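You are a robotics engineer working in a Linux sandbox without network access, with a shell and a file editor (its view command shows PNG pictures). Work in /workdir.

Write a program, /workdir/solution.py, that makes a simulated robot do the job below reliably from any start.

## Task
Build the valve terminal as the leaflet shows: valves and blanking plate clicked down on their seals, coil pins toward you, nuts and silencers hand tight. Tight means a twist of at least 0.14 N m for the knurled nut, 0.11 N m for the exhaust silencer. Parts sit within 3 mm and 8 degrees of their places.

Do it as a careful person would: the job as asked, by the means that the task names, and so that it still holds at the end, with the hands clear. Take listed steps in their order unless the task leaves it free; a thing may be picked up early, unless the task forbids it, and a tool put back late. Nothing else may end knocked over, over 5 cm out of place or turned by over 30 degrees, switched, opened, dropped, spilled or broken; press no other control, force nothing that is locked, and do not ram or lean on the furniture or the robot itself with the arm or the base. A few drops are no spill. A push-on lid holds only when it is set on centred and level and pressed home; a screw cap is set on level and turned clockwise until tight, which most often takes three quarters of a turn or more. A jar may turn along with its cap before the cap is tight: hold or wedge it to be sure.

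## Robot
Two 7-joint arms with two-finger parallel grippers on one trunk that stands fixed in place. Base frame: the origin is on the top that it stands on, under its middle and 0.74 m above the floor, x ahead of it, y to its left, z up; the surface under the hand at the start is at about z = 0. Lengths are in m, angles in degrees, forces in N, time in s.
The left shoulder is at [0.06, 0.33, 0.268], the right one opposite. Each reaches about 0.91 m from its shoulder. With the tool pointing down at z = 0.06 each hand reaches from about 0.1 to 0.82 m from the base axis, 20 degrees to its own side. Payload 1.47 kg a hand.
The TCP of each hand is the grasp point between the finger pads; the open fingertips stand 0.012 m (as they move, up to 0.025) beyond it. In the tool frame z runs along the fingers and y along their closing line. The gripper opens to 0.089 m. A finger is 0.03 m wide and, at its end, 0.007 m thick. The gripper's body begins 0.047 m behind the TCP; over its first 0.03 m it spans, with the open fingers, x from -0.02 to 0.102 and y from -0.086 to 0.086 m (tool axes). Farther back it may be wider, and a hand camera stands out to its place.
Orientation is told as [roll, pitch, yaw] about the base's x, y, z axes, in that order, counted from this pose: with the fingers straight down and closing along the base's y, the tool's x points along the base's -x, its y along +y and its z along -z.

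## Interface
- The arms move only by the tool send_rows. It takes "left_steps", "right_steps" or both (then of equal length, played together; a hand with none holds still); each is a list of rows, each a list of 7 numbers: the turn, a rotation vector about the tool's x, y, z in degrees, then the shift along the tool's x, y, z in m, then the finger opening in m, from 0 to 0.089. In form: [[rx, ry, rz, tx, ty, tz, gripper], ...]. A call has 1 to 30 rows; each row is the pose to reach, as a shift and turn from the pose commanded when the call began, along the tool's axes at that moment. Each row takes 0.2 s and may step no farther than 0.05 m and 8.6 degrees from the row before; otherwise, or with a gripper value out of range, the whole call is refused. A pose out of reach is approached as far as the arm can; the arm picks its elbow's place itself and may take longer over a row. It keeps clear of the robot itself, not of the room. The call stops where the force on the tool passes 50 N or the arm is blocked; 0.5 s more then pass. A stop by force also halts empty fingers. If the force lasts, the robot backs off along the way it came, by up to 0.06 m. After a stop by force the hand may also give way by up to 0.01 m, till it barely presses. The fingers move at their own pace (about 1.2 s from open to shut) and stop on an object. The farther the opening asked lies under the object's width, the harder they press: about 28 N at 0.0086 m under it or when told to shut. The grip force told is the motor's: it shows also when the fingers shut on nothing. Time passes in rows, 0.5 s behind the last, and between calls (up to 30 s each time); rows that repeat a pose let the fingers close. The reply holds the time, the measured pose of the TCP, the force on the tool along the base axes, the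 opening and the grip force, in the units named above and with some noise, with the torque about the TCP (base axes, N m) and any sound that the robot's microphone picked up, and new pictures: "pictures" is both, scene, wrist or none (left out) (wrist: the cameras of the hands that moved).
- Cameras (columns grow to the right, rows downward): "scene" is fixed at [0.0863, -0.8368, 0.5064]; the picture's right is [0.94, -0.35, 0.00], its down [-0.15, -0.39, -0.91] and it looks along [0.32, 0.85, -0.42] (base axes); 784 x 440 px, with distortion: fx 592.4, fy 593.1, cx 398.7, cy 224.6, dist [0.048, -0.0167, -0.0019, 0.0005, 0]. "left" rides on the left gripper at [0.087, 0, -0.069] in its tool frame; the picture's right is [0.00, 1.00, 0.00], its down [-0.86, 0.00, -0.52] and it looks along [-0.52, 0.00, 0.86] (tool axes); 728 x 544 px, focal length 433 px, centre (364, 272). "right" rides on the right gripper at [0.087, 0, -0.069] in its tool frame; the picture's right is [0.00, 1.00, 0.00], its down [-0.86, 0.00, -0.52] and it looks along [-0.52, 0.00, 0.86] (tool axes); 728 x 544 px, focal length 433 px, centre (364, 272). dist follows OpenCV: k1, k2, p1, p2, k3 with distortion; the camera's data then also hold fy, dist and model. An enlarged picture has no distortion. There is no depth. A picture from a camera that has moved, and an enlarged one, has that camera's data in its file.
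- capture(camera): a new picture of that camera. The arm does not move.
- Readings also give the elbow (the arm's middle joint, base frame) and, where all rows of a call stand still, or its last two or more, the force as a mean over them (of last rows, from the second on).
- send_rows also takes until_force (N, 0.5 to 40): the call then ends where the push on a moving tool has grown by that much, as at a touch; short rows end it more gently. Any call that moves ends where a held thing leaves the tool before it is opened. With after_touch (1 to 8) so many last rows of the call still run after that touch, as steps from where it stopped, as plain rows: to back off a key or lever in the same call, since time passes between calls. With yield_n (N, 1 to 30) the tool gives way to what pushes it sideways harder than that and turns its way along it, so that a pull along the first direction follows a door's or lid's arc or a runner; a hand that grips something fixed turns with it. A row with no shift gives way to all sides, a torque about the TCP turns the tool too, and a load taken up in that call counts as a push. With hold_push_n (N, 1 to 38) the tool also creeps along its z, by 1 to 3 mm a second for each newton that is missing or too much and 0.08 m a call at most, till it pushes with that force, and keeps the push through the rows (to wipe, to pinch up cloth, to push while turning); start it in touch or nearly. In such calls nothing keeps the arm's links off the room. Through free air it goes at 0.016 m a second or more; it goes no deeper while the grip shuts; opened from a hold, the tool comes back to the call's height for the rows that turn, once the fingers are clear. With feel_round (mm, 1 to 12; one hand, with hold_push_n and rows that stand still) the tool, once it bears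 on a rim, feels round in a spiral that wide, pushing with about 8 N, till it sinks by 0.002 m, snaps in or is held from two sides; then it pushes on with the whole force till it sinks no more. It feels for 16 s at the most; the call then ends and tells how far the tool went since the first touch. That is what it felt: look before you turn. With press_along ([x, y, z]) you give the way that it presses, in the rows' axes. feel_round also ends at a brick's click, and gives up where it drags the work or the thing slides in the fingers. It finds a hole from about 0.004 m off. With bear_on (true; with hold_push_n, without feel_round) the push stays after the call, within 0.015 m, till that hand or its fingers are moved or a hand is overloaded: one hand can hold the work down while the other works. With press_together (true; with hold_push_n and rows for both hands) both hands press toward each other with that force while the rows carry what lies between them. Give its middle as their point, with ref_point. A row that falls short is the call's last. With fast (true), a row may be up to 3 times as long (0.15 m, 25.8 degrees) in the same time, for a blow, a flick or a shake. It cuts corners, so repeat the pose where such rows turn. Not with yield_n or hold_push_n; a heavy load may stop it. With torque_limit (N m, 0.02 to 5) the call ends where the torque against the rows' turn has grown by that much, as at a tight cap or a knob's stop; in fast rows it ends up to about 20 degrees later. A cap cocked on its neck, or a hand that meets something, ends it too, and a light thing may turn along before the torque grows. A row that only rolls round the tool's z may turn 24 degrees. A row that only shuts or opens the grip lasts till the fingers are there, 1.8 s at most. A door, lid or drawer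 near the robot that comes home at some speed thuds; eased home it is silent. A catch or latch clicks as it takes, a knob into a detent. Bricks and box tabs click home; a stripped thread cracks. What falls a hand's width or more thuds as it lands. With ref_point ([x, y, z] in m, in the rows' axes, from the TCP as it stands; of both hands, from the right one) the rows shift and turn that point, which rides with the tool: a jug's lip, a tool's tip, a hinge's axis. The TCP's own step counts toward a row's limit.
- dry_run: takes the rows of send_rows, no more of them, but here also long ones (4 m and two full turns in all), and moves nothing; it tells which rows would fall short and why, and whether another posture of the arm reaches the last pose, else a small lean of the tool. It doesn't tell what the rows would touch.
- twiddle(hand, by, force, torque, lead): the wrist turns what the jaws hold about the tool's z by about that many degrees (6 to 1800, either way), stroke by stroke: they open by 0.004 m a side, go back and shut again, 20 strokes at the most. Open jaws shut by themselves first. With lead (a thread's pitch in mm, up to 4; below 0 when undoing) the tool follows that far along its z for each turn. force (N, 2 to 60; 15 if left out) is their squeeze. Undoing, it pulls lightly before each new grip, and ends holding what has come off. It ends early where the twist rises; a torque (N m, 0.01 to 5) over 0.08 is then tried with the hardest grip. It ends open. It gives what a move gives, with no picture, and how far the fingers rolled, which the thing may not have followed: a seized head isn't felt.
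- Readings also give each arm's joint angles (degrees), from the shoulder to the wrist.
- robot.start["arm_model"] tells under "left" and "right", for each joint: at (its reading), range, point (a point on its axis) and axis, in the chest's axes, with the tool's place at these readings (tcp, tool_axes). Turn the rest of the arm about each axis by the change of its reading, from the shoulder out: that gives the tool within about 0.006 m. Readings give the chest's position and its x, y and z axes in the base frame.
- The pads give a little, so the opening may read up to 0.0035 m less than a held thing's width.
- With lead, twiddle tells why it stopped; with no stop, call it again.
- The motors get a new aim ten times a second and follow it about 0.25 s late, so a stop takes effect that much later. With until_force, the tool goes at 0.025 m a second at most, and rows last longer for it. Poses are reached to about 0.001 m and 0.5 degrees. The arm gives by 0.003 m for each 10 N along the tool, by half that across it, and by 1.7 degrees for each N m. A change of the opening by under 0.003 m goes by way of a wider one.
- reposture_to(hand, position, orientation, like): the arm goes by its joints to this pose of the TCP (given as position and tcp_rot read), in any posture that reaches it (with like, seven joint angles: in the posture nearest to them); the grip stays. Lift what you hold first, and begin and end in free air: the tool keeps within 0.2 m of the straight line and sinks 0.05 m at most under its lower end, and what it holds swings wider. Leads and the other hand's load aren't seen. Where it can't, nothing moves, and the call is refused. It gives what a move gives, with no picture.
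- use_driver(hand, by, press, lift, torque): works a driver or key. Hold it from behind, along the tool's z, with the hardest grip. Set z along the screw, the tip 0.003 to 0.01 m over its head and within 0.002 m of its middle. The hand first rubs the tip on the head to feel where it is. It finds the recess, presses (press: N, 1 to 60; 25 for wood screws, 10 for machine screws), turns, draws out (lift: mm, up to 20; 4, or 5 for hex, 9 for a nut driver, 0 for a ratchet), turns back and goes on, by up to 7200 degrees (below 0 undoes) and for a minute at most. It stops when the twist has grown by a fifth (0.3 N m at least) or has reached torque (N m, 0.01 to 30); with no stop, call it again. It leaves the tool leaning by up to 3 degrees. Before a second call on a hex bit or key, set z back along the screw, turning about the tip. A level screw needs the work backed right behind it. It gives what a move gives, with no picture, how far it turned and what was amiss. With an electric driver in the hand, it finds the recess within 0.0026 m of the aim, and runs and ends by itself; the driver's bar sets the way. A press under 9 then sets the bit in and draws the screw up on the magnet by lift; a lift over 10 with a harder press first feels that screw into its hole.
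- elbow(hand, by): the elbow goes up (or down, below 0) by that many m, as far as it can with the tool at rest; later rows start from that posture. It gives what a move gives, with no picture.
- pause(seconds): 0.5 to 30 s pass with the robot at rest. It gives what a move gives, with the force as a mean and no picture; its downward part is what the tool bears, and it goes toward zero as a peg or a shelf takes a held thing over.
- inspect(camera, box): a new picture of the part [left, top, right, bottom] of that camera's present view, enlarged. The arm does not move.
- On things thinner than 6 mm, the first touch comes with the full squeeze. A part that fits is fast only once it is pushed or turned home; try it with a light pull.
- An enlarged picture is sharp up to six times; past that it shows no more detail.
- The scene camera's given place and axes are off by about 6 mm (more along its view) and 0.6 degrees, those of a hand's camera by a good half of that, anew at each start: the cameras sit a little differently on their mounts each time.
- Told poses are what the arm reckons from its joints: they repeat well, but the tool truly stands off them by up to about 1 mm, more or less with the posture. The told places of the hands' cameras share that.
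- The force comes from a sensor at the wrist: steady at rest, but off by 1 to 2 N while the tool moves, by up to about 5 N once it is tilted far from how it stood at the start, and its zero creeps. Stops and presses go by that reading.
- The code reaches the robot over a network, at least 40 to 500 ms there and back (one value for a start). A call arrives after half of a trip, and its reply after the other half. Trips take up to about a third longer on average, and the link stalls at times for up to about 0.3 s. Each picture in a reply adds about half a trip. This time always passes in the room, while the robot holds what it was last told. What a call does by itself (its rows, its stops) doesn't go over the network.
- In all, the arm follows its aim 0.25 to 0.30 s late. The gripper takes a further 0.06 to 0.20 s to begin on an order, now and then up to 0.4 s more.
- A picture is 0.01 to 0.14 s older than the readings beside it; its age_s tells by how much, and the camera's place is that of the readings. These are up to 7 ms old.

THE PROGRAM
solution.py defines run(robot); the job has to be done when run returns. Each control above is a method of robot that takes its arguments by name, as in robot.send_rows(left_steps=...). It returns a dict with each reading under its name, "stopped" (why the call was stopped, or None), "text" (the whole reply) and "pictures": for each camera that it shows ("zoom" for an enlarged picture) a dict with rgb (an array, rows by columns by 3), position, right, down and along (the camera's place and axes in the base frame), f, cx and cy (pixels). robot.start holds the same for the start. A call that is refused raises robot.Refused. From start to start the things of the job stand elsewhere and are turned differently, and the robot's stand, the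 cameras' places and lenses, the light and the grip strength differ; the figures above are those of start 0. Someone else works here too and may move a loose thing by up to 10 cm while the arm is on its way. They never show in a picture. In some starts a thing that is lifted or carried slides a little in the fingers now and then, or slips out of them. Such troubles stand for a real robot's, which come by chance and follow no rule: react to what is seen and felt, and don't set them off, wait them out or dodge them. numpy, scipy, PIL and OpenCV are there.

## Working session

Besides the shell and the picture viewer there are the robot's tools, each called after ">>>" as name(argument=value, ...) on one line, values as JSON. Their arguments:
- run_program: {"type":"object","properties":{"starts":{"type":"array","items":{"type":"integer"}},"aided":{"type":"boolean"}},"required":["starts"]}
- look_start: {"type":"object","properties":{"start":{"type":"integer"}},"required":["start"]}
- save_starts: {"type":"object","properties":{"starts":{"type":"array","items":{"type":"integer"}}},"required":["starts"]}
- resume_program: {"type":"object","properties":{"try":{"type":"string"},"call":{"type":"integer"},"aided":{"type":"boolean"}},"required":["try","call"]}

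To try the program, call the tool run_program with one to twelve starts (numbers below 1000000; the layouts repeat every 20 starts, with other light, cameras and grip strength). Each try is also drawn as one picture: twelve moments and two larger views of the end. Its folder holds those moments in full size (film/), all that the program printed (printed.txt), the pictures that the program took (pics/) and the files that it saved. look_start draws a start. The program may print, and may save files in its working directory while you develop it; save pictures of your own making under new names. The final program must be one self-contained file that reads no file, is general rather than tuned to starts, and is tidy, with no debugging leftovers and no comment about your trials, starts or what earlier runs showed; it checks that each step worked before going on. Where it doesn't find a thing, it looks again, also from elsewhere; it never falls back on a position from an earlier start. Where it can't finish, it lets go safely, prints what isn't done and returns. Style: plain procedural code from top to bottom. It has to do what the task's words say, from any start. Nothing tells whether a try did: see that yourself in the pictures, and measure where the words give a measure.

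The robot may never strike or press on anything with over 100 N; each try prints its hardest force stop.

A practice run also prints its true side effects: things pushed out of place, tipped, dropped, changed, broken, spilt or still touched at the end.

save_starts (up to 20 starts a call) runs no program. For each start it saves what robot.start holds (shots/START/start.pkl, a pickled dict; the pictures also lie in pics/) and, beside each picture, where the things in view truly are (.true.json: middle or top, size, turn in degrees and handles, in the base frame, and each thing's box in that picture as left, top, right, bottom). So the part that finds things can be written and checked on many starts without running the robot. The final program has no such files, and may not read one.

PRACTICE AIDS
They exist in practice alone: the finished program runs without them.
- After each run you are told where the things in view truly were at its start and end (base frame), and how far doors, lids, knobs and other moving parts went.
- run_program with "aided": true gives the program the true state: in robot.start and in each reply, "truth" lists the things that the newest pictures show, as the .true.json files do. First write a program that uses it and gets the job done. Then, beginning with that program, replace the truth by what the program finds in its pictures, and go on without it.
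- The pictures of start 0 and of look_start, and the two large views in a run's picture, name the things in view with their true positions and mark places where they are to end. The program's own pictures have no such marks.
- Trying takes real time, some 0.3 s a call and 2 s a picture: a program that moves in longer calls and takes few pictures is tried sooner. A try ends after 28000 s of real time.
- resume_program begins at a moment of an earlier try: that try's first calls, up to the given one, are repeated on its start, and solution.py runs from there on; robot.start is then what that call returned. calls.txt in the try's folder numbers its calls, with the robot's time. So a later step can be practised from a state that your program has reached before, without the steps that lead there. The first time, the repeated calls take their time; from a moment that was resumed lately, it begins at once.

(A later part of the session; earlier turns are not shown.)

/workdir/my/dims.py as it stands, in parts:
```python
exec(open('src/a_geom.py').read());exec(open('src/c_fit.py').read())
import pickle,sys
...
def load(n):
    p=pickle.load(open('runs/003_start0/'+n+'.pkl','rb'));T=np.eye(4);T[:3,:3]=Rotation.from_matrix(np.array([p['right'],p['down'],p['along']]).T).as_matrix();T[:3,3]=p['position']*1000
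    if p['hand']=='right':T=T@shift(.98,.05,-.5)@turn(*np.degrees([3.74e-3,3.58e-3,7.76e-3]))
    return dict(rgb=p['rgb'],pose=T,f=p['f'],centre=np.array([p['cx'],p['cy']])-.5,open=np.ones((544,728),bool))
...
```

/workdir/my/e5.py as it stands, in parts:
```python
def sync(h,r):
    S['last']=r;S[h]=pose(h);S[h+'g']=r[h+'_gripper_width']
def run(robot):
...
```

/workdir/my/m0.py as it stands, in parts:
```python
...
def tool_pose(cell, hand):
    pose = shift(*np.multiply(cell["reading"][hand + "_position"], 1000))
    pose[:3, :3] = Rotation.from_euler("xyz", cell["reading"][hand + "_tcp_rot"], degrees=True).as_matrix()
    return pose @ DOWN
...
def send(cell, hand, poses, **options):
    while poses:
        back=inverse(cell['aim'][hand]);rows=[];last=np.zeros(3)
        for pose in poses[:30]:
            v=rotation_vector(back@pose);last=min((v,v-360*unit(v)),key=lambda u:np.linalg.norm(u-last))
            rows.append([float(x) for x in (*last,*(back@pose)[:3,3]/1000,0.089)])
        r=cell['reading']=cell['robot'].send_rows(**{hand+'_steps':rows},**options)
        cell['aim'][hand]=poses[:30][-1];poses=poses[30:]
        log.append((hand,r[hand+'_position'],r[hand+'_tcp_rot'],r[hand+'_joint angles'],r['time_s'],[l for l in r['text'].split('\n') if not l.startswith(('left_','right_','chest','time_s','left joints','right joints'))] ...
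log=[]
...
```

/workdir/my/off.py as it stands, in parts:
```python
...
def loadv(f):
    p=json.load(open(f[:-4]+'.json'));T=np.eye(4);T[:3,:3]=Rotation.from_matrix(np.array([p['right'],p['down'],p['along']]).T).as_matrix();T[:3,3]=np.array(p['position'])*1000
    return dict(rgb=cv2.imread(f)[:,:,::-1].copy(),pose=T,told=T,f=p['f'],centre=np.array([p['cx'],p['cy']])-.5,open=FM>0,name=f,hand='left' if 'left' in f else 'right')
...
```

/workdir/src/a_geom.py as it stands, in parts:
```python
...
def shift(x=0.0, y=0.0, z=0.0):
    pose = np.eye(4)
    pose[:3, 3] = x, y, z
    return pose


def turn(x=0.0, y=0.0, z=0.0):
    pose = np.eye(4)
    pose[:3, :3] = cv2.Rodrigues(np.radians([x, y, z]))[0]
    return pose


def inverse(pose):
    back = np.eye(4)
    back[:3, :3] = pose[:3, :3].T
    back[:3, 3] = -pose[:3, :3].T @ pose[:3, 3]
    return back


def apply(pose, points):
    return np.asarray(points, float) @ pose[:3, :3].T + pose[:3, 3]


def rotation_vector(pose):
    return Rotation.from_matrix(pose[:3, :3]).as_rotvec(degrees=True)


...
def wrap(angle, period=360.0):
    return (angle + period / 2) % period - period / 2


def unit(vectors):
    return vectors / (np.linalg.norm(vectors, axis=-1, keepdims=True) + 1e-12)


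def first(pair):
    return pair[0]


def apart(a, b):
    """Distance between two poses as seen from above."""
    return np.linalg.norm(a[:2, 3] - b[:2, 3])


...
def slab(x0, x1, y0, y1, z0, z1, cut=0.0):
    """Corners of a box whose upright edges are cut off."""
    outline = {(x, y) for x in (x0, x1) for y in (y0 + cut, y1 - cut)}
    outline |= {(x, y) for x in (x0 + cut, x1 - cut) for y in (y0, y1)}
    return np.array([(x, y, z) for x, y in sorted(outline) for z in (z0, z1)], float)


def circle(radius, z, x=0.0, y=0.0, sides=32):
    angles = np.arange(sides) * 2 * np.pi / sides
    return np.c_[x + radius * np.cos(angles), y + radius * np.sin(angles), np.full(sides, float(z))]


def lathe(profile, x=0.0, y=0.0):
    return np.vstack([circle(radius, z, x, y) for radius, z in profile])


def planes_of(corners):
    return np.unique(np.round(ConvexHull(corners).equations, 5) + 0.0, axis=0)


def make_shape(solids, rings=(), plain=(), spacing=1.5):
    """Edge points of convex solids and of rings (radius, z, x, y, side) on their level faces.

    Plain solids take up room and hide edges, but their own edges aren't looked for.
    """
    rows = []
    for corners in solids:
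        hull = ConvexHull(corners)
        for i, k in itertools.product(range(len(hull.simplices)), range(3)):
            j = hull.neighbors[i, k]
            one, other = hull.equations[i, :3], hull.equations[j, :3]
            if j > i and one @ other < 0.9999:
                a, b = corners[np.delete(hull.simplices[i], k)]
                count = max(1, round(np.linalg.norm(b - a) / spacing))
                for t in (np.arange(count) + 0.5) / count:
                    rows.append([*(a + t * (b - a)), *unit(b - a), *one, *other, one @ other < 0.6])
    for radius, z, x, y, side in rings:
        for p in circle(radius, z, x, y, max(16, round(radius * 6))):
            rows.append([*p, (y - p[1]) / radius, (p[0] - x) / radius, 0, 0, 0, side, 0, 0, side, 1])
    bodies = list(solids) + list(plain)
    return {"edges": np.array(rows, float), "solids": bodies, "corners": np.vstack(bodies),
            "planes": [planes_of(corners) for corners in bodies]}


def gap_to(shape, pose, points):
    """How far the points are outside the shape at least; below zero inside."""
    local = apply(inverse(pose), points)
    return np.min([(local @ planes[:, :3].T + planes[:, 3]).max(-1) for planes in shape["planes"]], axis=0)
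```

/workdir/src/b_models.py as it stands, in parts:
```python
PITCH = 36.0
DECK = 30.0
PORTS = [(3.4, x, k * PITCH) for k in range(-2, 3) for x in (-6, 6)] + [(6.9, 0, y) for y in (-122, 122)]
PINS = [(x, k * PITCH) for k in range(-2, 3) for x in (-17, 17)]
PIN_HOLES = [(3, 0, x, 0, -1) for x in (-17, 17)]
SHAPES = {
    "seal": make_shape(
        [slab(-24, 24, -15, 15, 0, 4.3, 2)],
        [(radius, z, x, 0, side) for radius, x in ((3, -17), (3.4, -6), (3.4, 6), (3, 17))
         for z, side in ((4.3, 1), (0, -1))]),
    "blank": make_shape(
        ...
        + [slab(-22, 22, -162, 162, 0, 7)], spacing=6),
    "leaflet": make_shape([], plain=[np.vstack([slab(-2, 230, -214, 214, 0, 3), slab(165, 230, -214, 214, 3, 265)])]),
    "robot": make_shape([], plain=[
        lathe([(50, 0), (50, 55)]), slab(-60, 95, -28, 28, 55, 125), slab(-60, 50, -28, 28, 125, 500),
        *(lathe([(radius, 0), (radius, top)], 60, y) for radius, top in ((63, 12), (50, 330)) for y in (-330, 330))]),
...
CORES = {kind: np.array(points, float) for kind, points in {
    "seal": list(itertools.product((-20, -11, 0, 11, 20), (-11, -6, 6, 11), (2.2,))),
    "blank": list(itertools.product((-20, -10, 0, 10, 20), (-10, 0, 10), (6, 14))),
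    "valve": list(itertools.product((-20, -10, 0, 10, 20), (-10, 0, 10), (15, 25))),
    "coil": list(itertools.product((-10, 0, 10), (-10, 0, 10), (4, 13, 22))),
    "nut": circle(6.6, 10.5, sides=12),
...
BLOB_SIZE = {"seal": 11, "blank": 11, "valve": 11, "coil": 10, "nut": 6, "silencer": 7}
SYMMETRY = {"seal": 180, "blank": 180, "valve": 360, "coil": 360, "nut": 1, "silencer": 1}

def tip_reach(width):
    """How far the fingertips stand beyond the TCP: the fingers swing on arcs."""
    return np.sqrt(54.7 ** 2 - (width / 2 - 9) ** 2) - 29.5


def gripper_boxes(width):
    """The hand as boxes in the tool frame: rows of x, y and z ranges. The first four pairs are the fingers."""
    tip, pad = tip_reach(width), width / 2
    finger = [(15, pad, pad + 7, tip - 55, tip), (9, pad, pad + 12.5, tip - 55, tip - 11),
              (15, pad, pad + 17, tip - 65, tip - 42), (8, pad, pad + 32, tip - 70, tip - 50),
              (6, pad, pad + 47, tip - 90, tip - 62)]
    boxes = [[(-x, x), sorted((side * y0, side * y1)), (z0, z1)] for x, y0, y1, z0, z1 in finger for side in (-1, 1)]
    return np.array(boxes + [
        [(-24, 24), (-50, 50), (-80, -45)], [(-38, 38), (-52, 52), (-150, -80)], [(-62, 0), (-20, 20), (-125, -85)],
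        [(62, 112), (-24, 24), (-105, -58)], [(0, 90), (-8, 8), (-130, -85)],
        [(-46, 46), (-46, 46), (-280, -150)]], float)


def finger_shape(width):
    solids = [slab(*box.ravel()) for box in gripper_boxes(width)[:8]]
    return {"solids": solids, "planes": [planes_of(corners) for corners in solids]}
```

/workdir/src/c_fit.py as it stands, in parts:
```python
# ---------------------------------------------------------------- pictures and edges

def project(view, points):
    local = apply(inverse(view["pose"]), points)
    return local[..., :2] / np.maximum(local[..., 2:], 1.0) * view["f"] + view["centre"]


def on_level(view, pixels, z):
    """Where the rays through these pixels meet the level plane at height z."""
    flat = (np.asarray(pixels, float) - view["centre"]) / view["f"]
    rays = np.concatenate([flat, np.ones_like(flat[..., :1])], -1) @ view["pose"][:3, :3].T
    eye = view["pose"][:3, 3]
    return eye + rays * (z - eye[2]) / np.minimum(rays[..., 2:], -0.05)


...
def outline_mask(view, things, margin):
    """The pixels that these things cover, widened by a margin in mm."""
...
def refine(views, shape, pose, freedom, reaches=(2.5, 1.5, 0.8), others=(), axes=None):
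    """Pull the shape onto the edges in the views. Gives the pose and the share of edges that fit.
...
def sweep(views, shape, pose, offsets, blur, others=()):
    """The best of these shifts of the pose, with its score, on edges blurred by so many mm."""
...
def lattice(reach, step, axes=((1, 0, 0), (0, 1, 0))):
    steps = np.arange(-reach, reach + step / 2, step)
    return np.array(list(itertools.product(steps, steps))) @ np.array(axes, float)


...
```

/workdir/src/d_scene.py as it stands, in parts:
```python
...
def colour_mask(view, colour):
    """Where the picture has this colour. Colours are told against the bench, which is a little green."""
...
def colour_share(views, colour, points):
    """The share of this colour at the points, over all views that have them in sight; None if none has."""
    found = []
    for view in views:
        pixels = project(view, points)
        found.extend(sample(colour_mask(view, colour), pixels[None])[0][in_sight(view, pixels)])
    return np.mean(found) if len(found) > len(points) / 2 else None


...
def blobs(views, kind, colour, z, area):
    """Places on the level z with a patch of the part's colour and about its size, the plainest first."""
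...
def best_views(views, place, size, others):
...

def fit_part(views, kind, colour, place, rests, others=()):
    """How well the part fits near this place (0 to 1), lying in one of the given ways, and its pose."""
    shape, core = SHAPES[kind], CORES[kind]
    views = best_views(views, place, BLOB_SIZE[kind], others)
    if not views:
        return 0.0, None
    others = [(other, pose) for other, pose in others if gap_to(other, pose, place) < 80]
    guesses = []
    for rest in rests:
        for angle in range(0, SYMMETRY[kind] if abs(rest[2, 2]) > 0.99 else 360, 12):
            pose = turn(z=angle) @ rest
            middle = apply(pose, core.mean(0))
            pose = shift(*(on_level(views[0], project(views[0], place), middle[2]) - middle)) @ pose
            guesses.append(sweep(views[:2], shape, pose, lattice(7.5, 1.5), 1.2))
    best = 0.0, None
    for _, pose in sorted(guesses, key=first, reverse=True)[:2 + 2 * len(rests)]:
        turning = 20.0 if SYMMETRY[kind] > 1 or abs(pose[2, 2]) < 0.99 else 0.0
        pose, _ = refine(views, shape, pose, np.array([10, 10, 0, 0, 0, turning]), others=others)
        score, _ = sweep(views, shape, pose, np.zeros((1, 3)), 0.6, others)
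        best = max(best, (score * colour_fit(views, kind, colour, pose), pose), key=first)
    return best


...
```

View /workdir/my/t.png

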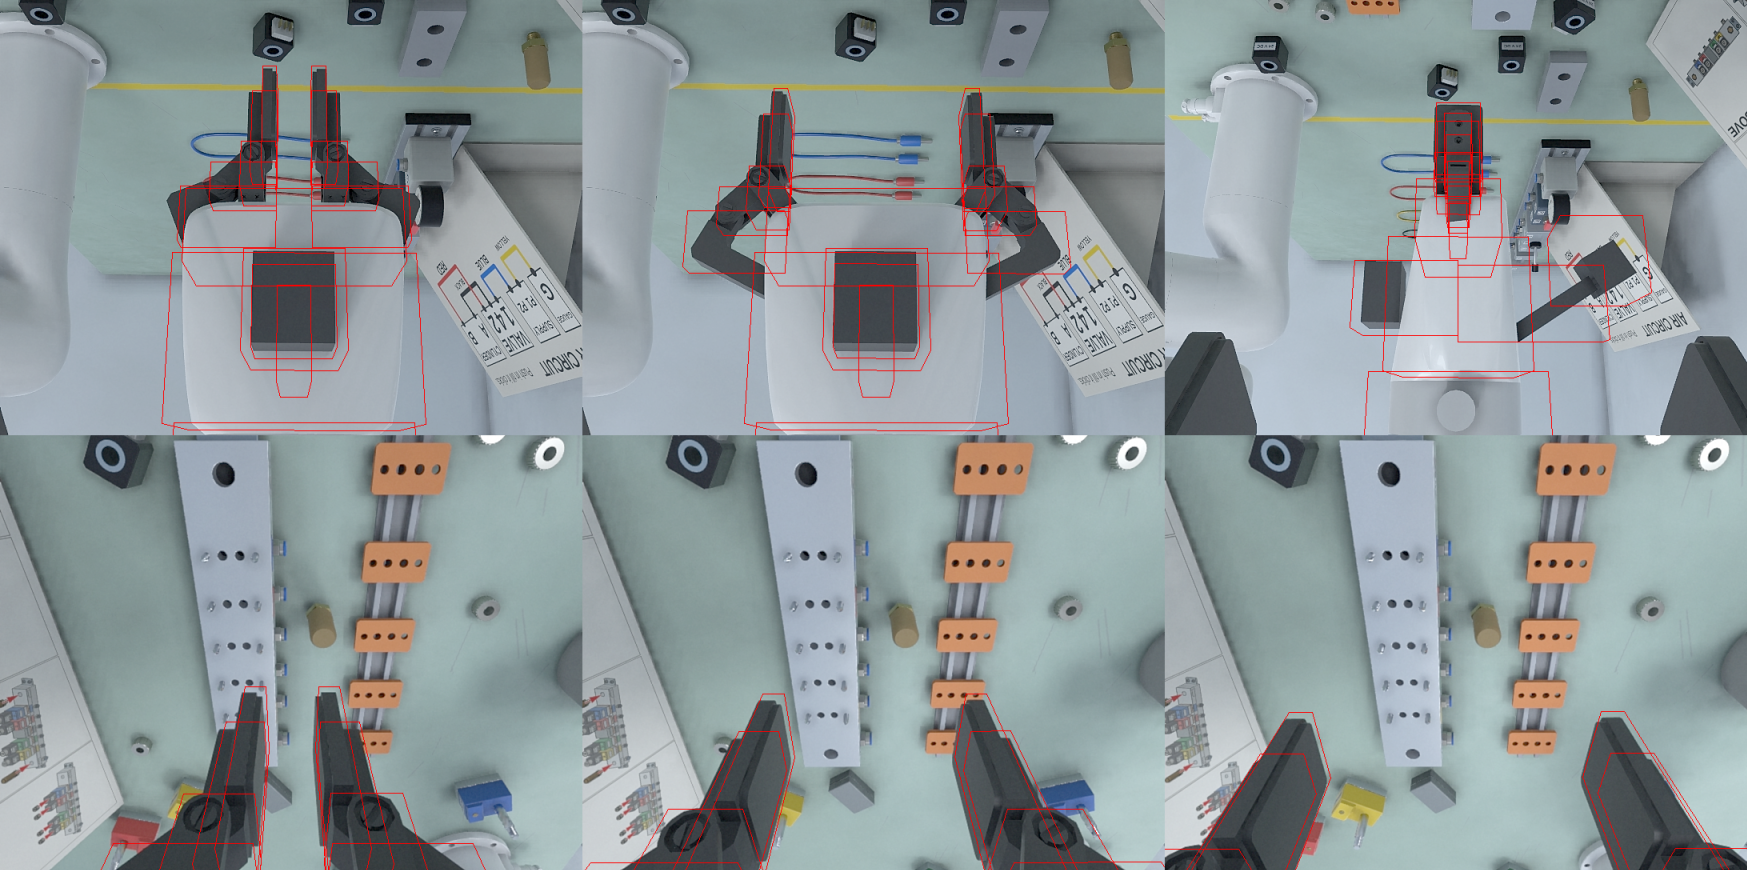

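```bash
cd /workdir && python3 - <<'EOF'
s=open('src/b_models.py').read()
s=s.replace("(9, pad, pad + 12.5, tip - 55, tip - 11)","(12, pad, pad + 12.5, tip - 55, tip - 11)").replace("tip - 65, tip - 42)","tip - 65, tip - 39)").replace("pad + 47","pad + 49")
s=s.replace('''The first four pairs are the fingers."""''','''The fingers come first."""''')
s=s.replace('''        [(-24, 24), (-50, 50), (-80, -45)], [(-38, 38), (-52, 52), (-150, -80)], [(-62, 0), (-20, 20), (-125, -85)],
        [(62, 112), (-24, 24), (-105, -58)], [(0, 90), (-8, 8), (-130, -85)],
        [(-46, 46), (-46, 46), (-280, -150)]], float)''','''        [(-26, 26), (-52, 52), (-80, -44)], [(-40, 40), (-54, 54), (-150, -80)], [(-62, 0), (-22, 22), (-127, -83)],
        [(62, 112), (-24, 24), (-105, -60)], [(0, 90), (-10, 10), (-134, -85)],
        [(-48, 48), (-48, 48), (-290, -150)]], float)''')
s=s.replace("lathe([(50, 0), (50, 55)]), slab(-60, 95, -28, 28, 55, 125)","lathe([(50, 0), (50, 85)]), slab(-60, 95, -28, 28, 85, 125)")
s=s.replace('''    "leaflet": make''','''    "rack": make_shape([], plain=[slab(-16, 16, -148, 148, 0, RACK)]),
    "leaflet": make''').replace("DECK = 30.0\n","DECK = 30.0\nRACK = 10.3\n")
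s=s.replace('''

def tip_reach''','''# The ways in which each part can lie, as turns from upright.
LYING = {"seal": [], "nut": [(0, 90)], "silencer": [(0, 91)], "blank": [(90, 0), (0, 90), (180, 0)],
         "coil": [(90, 0), (-90, 0), (0, 90), (0, -90), (0, -50), (180, 0)],
         "valve": [(90, 0), (-90, 0), (0, 90), (0, -90), (0, -134), (108, 0), (-108, 0)]}


def resting(kind, tilt=(0, 0), z=0.0):
    pose = turn(*tilt)
    return shift(z=z - apply(pose, SHAPES[kind]["edges"][:, :3])[:, 2].min()) @ pose


def tip_reach''')
open('src/b_models.py','w').write(s)
s=open('src/a_geom.py').read()
s=s.replace('''def make_shape(''','''def skin_of(corners):
    """Points all over a convex solid, the closer the smaller it is."""
    spacing = 2.5 + np.ptp(corners, axis=0).max() / 80
    points = [corners]
    for a, b, c in corners[ConvexHull(corners).simplices]:
        steps = np.linspace(0, 1, int(max(np.linalg.norm([b - a, c - a, c - b], axis=1)) / spacing) + 2)
        s, t = (grid.reshape(-1, 1) for grid in np.meshgrid(steps, steps))
        points.append((a + s * (b - a) + t * (c - a))[(s + t)[:, 0] < 1.001])
    points = np.vstack(points)
    return points[np.unique(np.round(points / spacing), axis=0, return_index=True)[1]]


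def make_shape(''')
s=s.replace('''"planes": [planes_of(corners) for corners in bodies]}''','''"planes": [planes_of(corners) for corners in bodies], "skin": np.vstack([skin_of(c) for c in bodies])}''')
s=s.replace('''def first(''','''def angle_between(a, b):
    return np.degrees(np.arccos(np.clip((np.trace(a[:3, :3].T @ b[:3, :3]) - 1) / 2, -1, 1)))


def first(''')
open('src/a_geom.py','w').write(s)
s=open('src/d_scene.py').read()
a=s.index('def fit_part(')
s=s[:a]+'''def nearby(things, place, reach=80):
    return [(shape, pose) for shape, pose in things if gap_to(shape, pose, place) < reach]


def rate(views, kind, colour, pose, others):
    """How well the views bear this pose out (0 to 1): by its edges, its colour and the bench around it."""
    edges, _ = sweep(views, SHAPES[kind], pose, np.zeros((1, 3)), 0.6, others)
    inside = colour_share(views, colour, apply(pose, CORES[kind]))
    thing, spill = [(SHAPES[kind], pose)], []
    for view in views:
        rim = outline_mask(view, thing, 6) & ~outline_mask(view, thing, 2.5) & ~outline_mask(view, others, 1)
        spill.extend((colour_mask(view, colour) | colour_mask(view, "black"))[rim])
    return edges * min(1.0, inside / 0.5) * np.clip(1.2 - 1.6 * np.sum(spill) / (len(spill) + 20), 0.2, 1)


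def settle(views, kind, colour, pose, others):
    """A resting part's pose drawn onto its edges, with its rating."""
    turning = 20.0 if SYMMETRY[kind] > 1 or abs(pose[2, 2]) < 0.99 else 0.0
    pose, _ = refine(views, SHAPES[kind], pose, np.array([10, 10, 0, 0, 0, turning]), others=others)
    return rate(views, kind, colour, pose, others), pose


def fit_part(views, kind, colour, place, rests, others):
    """The rating and pose of a part seen near this place, resting in one of the given ways."""
    views, others = best_views(views, place, BLOB_SIZE[kind], others), nearby(others, place)
    guesses = []
    for rest in rests if views else []:
        for angle in range(0, SYMMETRY[kind] if abs(rest[2, 2]) > 0.99 else 360, 12):
            pose = turn(z=angle) @ rest
            middle = apply(pose, CORES[kind].mean(0))
            pose = shift(*(on_level(views[0], project(views[0], place), middle[2]) - middle)) @ pose
            guesses.append(sweep(views[:2], SHAPES[kind], pose, lattice(9, 1.5), 1.2))
    guesses = sorted(guesses, key=first, reverse=True)[:2 + 2 * len(rests)]
    return max((settle(views, kind, colour, pose, others) for _, pose in guesses), key=first, default=(0.0, None))


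def find_parts(views, kind, colour, area, rests, others):
    """The ratings and poses of such parts in the area, the best first."""
    z = np.mean([apply(rest, CORES[kind].mean(0))[2] for rest in rests])
    places = (place for place in blobs(views, kind, colour, z, area)
              if colour_share(views, "bench", place + circle(3 * BLOB_SIZE[kind], 0)) > 0.1
              and not nearby(others, place, 1))
    fits = [fit_part(views, kind, colour, place, rests, others) for place in itertools.islice(places, 20)]
    found = []
    for score, pose in sorted(fits, key=first, reverse=True):
        if score > 0 and all(apart(pose, other) > 15 for _, other in found):
            found.append((score, pose))
    return found


'''
s=s.replace('''over all views that have them in sight; None if none has."""''','''over all views that have them in sight."""''').replace("return np.mean(found) if len(found) > len(points) / 2 else None","return np.mean(found) if found else 0.0")
open('src/d_scene.py','w').write(s)
EOF
cat > src/e_move.py <<'EOF'
# ---------------------------------------------------------------- moving the arms

SIDE = {"left": 1, "right": -1}
SHOULDER = {"left": shift(60, 330), "right": shift(60, -330)}
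DOWN = np.diag([-1.0, 1.0, -1.0, 1.0])
WIDE = 89.0
HEADROOM = 80.0


def tool_pose(cell, hand):
    pose = shift(*np.multiply(cell["reading"][hand + "_position"], 1000))
    pose[:3, :3] = Rotation.from_euler("xyz", cell["reading"][hand + "_tcp_rot"], degrees=True).as_matrix()
    return pose @ DOWN


def opening(cell, hand):
    return 1000 * cell["reading"][hand + "_gripper_width"]


def bearing(hand, pose):
    x, y = pose[:2, 3] - SHOULDER[hand][:2, 3]
    return np.degrees(np.arctan2(y, x))


def wrist_roll(hand, pose):
    """How far the tool is turned about the upright from the middle of the wrist's range."""
    flat = pose @ DOWN
    return wrap(np.degrees(np.arctan2(flat[1, 0] - flat[0, 1], flat[0, 0] + flat[1, 1])) - bearing(hand, pose) - 180)


def line(hand, start, end, step=45.0, swing=8.0):
    """Poses on the straight way to the end, turning the way round that the wrist can follow."""
    yaw0, yaw1 = (wrist_roll(hand, pose) + bearing(hand, pose) + 180 for pose in (start, end))
    tilt0, tilt1 = rotation_vector(start @ DOWN @ turn(z=-yaw0)), rotation_vector(end @ DOWN @ turn(z=-yaw1))
    way = end[:3, 3] - start[:3, 3]
    count = int(max(np.linalg.norm(way) / step, (abs(yaw1 - yaw0) + 1.5 * np.linalg.norm(tilt1 - tilt0)) / swing)) + 1
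    return [shift(*(start[:3, 3] + t * way)) @ turn(*(tilt0 + t * (tilt1 - tilt0)))
            @ turn(z=yaw0 + t * (yaw1 - yaw0)) @ DOWN for t in np.arange(1, count + 1) / count]


def rows_for(cell, hand, poses):
    back, last, rows = inverse(cell["aim"][hand]), np.zeros(3), []
    for pose in poses:
        short = rotation_vector(back @ pose)
        long = short - 360 * unit(short)
        last = short if np.linalg.norm(short - last) <= np.linalg.norm(long - last) else long
        rows.append([float(x) for x in (*last, *(back @ pose)[:3, 3] / 1000, cell["grip"][hand] / 1000)])
    return {hand + "_steps": rows}


def send(cell, hand, poses, **options):
    """Lead the tool through these poses. Tells whether it came to the last one without a stop."""
    for i in range(0, len(poses), 30):
        cell["reading"] = cell["robot"].send_rows(**rows_for(cell, hand, poses[i:i + 30]), **options)
        cell["aim"][hand], reached = poses[i:i + 30][-1], tool_pose(cell, hand)
        trace(cell, hand, options)  #dbg
        astray = np.linalg.norm((reached - cell["aim"][hand])[:3, 3]) > 8 or angle_between(reached, cell["aim"][hand]) > 4
        if cell["reading"]["stopped"] or astray:
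            cell["aim"][hand] = reached
            return False
    return True


def glide(cell, hand, pose, step=20.0, **options):
    return send(cell, hand, line(hand, cell["aim"][hand], pose, step), **options)


def set_grip(cell, hand, width):
    rows = 2 + int(abs(width - opening(cell, hand)) / 14)
    cell["grip"][hand] = float(np.clip(width, 0, WIDE))
    send(cell, hand, [cell["aim"][hand]] * rows)


def clearance(cloud, pose, boxes):
    """The least distance, up to 20 mm, between the points and the boxes that ride with the pose."""
    local = apply(inverse(pose), cloud)
    local = local[((local > boxes[:, :, 0].min(0) - 20) & (local < boxes[:, :, 1].max(0) + 20)).all(1), None]
    beyond = np.maximum(boxes[:, :, 0] - local, local - boxes[:, :, 1])
    return (np.linalg.norm(np.maximum(beyond, 0), axis=2) + np.minimum(beyond.max(2), 0)).min(initial=20.0)


def lowest(pose, boxes):
    return pose[2, 3] + (boxes * pose[2, :3, None]).min(2).sum(1).min()


def known_things(cell, without=None):
    return cell["fixed"] + [(SHAPES[part["kind"]], part["pose"]) for part in cell["parts"] if part is not without]


def obstacles(cell, without=None):
    return np.vstack([cell["clutter"]] + [apply(pose, shape["skin"]) for shape, pose in known_things(cell, without)])


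def route(hand, start, end, cloud, boxes):
    """The corners of a way up, across and down that keeps clear of the obstacles."""
    level = max(max(pose[2, 3], pose[2, 3] + HEADROOM - lowest(pose, boxes)) for pose in (start, end))
    one, other = (shift(z=level - pose[2, 3]) @ pose for pose in (start, end))
    way = [one] + line(hand, one, other, 10, 5)
    halfway = way[len(way) // 2]
    radii = [apart(pose, SHOULDER[hand]) for pose in way]
    arc = SHOULDER[hand] @ turn(z=(bearing(hand, start) + bearing(hand, end)) / 2) @ shift(340)
    detours = [[], [shift(*(arc - halfway)[:2, 3]) @ halfway], [shift(330 - halfway[0, 3]) @ halfway]]
    if min(radii) < min(radii[0], radii[-1], 280) - 15:
        detours = detours[1:]
    best = -np.inf, None
    for lift, detour in itertools.product((0, 20, 40, 70, 120, 200), detours):
        stops = [start] + [shift(z=lift) @ pose for pose in [one] + detour + [other]] + [end]
        way = [pose for a, b in zip(stops, stops[1:]) for pose in line(hand, a, b, 25, 15) if pose[2, 3] > level - 1]
        room = min(clearance(cloud, pose, boxes) + (0 if pose[2, 3] > level + lift - 1 else 10) for pose in way)
        best = max(best, (room - lift / 50 - len(detour), stops), key=first)
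        if room > 12:
            break
    return best[1]


def travel(cell, hand, end, load=None):
    """Bring the tool to this pose through free air; the load is the part that it holds."""
    boxes = gripper_boxes(max(cell["grip"][hand], opening(cell, hand)))
    if load:
        boxes = with_load(boxes, load["kind"], load["held"])
    stops = route(hand, cell["aim"][hand], end, obstacles(cell, load), boxes)
    legs = [line(hand, a, b, 45, 14) + [b] for a, b in zip(stops, stops[1:]) if not np.allclose(a, b)]
    return send(cell, hand, sum(legs, []) + [end], fast=True)


def with_load(boxes, kind, held):
    corners = apply(held, SHAPES[kind]["corners"])
    return np.vstack([boxes, [np.c_[corners.min(0), corners.max(0)]]])


def in_reach(cell, hand, stops):
    stops = [cell["aim"][hand]] + stops
    poses = [pose for a, b in zip(stops, stops[1:]) if not np.allclose(a, b) for pose in line(hand, a, b, 250, 60)]
    try:
        text = cell["robot"].dry_run(**rows_for(cell, hand, poses[:30]))["text"]
    except cell["robot"].Refused as refusal:
        note("dry run refused", refusal)  #dbg
        return False
    if "fall short" in text: note("dry", text[:260].replace("\n", " "))  #dbg
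    return "fall short" not in text


def rest_pose(hand):
    return SHOULDER[hand] @ turn(z=55 * SIDE[hand]) @ shift(330, 0, 300) @ turn(z=180) @ DOWN


def park(cell, hand):
    """Put the arm out to its side, with its elbow up."""
    pose = rest_pose(hand)
    if apart(cell["aim"][hand], pose) > 20:
        travel(cell, hand, pose)
        note("park", hand, cell["reading"][hand + "_joint angles"])  #dbg


def give_way(cell, hand):
    """Clear the bench for this hand."""
    park(cell, "right" if hand == "left" else "left")


def look(cell, hand):
    picture = cell["robot"].capture(camera=hand)["pictures"][hand]
    told = shift(*np.multiply(picture["position"], 1000))
    told[:3, :3] = Rotation.from_matrix(np.transpose([picture[axis] for axis in ("right", "down", "along")])).as_matrix()
    view = {"rgb": np.asarray(picture["rgb"]), "told": told, "pose": told @ cell["mount"][hand], "f": picture["f"],
            "centre": np.array([picture["cx"], picture["cy"]]) - 0.5, "tint": cell["tint"][hand],
            "open": np.ones(picture["rgb"].shape[:2], bool)}
    view["fingers"] = finger_shape(opening(cell, hand)), tool_pose(cell, hand)
    view["open"] = ~outline_mask(view, [view["fingers"]], 3)
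    keep(cell, hand, view)  #dbg
    return view


EOF
cat > my/t2.py <<'EOF'
exec(open('/workdir/my/off.py').read())
print({k:len(v['skin']) for k,v in SHAPES.items()})
for s in (1,12,13):
    L=pickle.load(open(f'/workdir/runs/007_start{s}/log.pkl','rb'))
    for l in L[2][:8]: print(s,*l)
st=pickle.load(open('shots/0/start.pkl','rb'))
for h in SIDE:
    print(h,json.dumps(st['arm_model'][h]))
EOF
python3 my/t2.py
```

```text
{'seal': 366, 'blank': 956, 'valve': 1618, 'coil': 732, 'nut': 162, 'silencer': 594, 'manifold': 3722, 'rack': 794, 'leaflet': 7428, 'robot': 18014}
1 repost left [0.3, 0.5043, 0.3302] [0.0, 0.0, -180.0] [-35.8, -35.7, -0.1, 131.8, -0.1, 83.8, -35.9] 4.5
1 repost right [0.2996, -0.4501, 0.3295] [-0.2, 0.2, 179.7] [-25.0, -41.6, -1.2, 135.4, -0.5, 86.1, -25.6] 7.3
1 left [0.2853, 0.313, 0.2994] [0.1, 0.1, -178.2] [-26.5, -55.7, 18.8, 144.7, 15.5, 89.5, -14.0] 9.3 []
1 left [0.3656, 0.3155, 0.3104] [0.1, 25.0, -178.0] [-25.1, -61.2, 20.3, 153.6, 24.6, 62.1, -16.1] 11.0 []
1 left [0.3198, 0.194, 0.2401] [0.1, -0.1, -88.0] [-44.4, -66.3, 49.3, 142.9, 44.1, 92.2, 74.9] 13.6 []
1 left [0.3135, 0.0836, 0.23] [0.2, 0.0, -177.9] [-26.7, -47.5, 56.5, 136.0, 39.1, 78.2, 11.6] 15.7 []
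1 left [0.3259, 0.0241, 0.1699] [-0.2, -0.2, 91.9] [-20.1, -20.3, 66.0, 134.9, 22.3, 55.7, -56.6] 17.8 []
1 left [0.2998, 0.5045, 0.33] [-0.2, -0.1, -179.9] [-50.6, -36.5, 10.4, 131.9, 6.0, 84.2, -42.6] 21.2 []
12 repost left [0.2999, 0.6472, 0.3298] [0.1, 0.0, 179.9] [-48.0, -15.8, -4.2, 116.5, -1.1, 79.3, -52.0] 4.6
12 repost right [0.2992, -0.4501, 0.3299] [0.1, 0.3, 179.8] [-25.4, -41.8, -0.9, 135.6, -0.5, 86.0, -25.9] 7.6
12 left [0.3505, 0.457, 0.2999] [0.1, 0.0, 179.9] [-39.8, -32.8, 12.5, 134.2, 6.9, 78.1, -30.8] 9.7 []
12 left [0.4306, 0.4568, 0.31] [0.1, 24.9, 179.8] [-35.5, -35.3, 9.9, 142.3, 21.4, 51.6, -36.7] 11.5 []
12 left [0.3811, 0.3367, 0.2404] [-0.2, 0.1, -90.1] [-54.8, -43.1, 43.2, 140.9, 28.8, 75.5, 61.7] 14.2 []
12 left [0.3707, 0.227, 0.2298] [0.0, 0.1, -180.0] [-26.5, -36.8, 38.2, 142.2, 23.2, 69.7, -2.7] 16.4 []
12 left [0.3809, 0.1669, 0.1702] [0.2, -0.2, 89.8] [-7.2, -19.9, 32.9, 143.8, 13.1, 54.1, -73.8] 18.6 []
12 left [0.2994, 0.6475, 0.3301] [-0.2, 0.0, -179.8] [-47.9, -16.0, -4.3, 116.7, -1.4, 79.1, -51.6] 22.1 []
13 repost left [0.2999, 0.4505, 0.3297] [0.2, -0.1, 180.0] [-25.4, -41.3, -0.9, 135.2, -0.5, 86.3, -26.1] 3.1
13 repost right [0.2997, -0.5002, 0.3295] [-0.2, 0.2, 180.0] [-33.7, -36.3, -1.4, 132.4, -0.5, 83.8, -34.6] 6.3
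13 left [0.3598, 0.1495, 0.2995] [0.1, -0.2, 179.8] [-15.1, -32.6, 36.0, 128.6, 18.9, 79.5, 12.5] 8.9 []
13 left [0.4397, 0.15, 0.3098] [0.1, 25.1, 179.9] [-17.6, -38.1, 40.0, 137.5, 19.3, 50.1, 11.4] 10.9 []
13 left [0.39, 0.0298, 0.2397] [-0.1, 0.3, -90.1] [-48.5, -36.2, 75.9, 117.9, 36.0, 75.6, 103.8] 13.9 []
13 left [0.3799, -0.0801, 0.23] [0.0, 0.2, 179.9] [-66.7, -23.3, 109.3, 104.2, 23.4, 69.3, 35.4] 16.2 []
13 left [0.3898, -0.1402, 0.1702] [-0.2, 0.1, 90.0] [-87.4, -30.2, 133.9, 96.0, 23.7, 63.8, -50.3] 18.6 []
13 left [0.2994, 0.4506, 0.3301] [0.1, 0.2, -179.9] [-133.2, 65.2, 142.1, 131.9, -35.2, 104.4, 18.7] 22.8 []
left {"at": [48.02, -15.13, -9.6, 116.7, -2.56, 78.26, -140.69], "range": [[-175.0, 175.0], [-116.0, 118.0], [-175.0, 175.0], [-3.0, 181.0], [-175.0, 175.0], [-95.0, 178.0], [-175.0, 175.0]], "point": [[0.06, 0.33, 0.0], [0.06, 0.33, 0.0], [0.0089, 0.3868, 0.2829], [0.0488, 0.3556, 0.2964], [0.3228, 0.136, 0.3024], [0.3228, 0.136, 0.3024], [0.3816, 0.0879, 0.2053]], "axis": [[0.0, 0.0, -1.0], [0.7434, 0.6688, 0.0], [0.1745, -0.194, -0.9654], [0.6253, 0.7792, -0.0435], [-0.758, 0.6196, 0.2039], [0.633, 0.7742, 0.0002], [0.0002, -0.0004, 1.0]], "slides": [false, false, false, false, false, false, false], "tcp": [0.3816, 0.088, 0.0555], "tool_axes": [[-1.0, -0.0007, 0.0002], [-0.0007, 1.0, 0.0004], [-0.0002, 0.0004, -1.0]]}
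right {"at": [78.98, -33.82, -48.28, 127.6, -25.16, 77.74, -138.28], "range": [[-175.0, 175.0], [-116.0, 118.0], [-175.0, 175.0], [-3.0, 181.0], [-175.0, 175.0], [-95.0, 178.0], [-175.0, 175.0]], "point": [[0.06, -0.33, 0.0], [0.06, -0.33, 0.0], [0.0288, -0.4901, 0.2435], [0.0728, -0.4691, 0.2629], [0.3557, -0.261, 0.2583], [0.3557, -0.261, 0.2583], [0.4123, -0.2104, 0.1612]], "axis": [[0.0, 0.0, 1.0], [-0.9816, 0.1911, 0.0], [-0.1064, -0.5463, 0.8308], [-0.5348, 0.7358, 0.4154], [0.729, 0.6503, -0.2135], [-0.6656, 0.7463, 0.0001], [-0.001, -0.0007, -1.0]], "slides": [false, false, false, false, false, false, false], "tcp": [0.4121, -0.2105, 0.0114], "tool_axes": [[-1.0, -0.0002, 0.001], [-0.0002, 1.0, -0.0007], [-0.001, -0.0007, -1.0]]}
```

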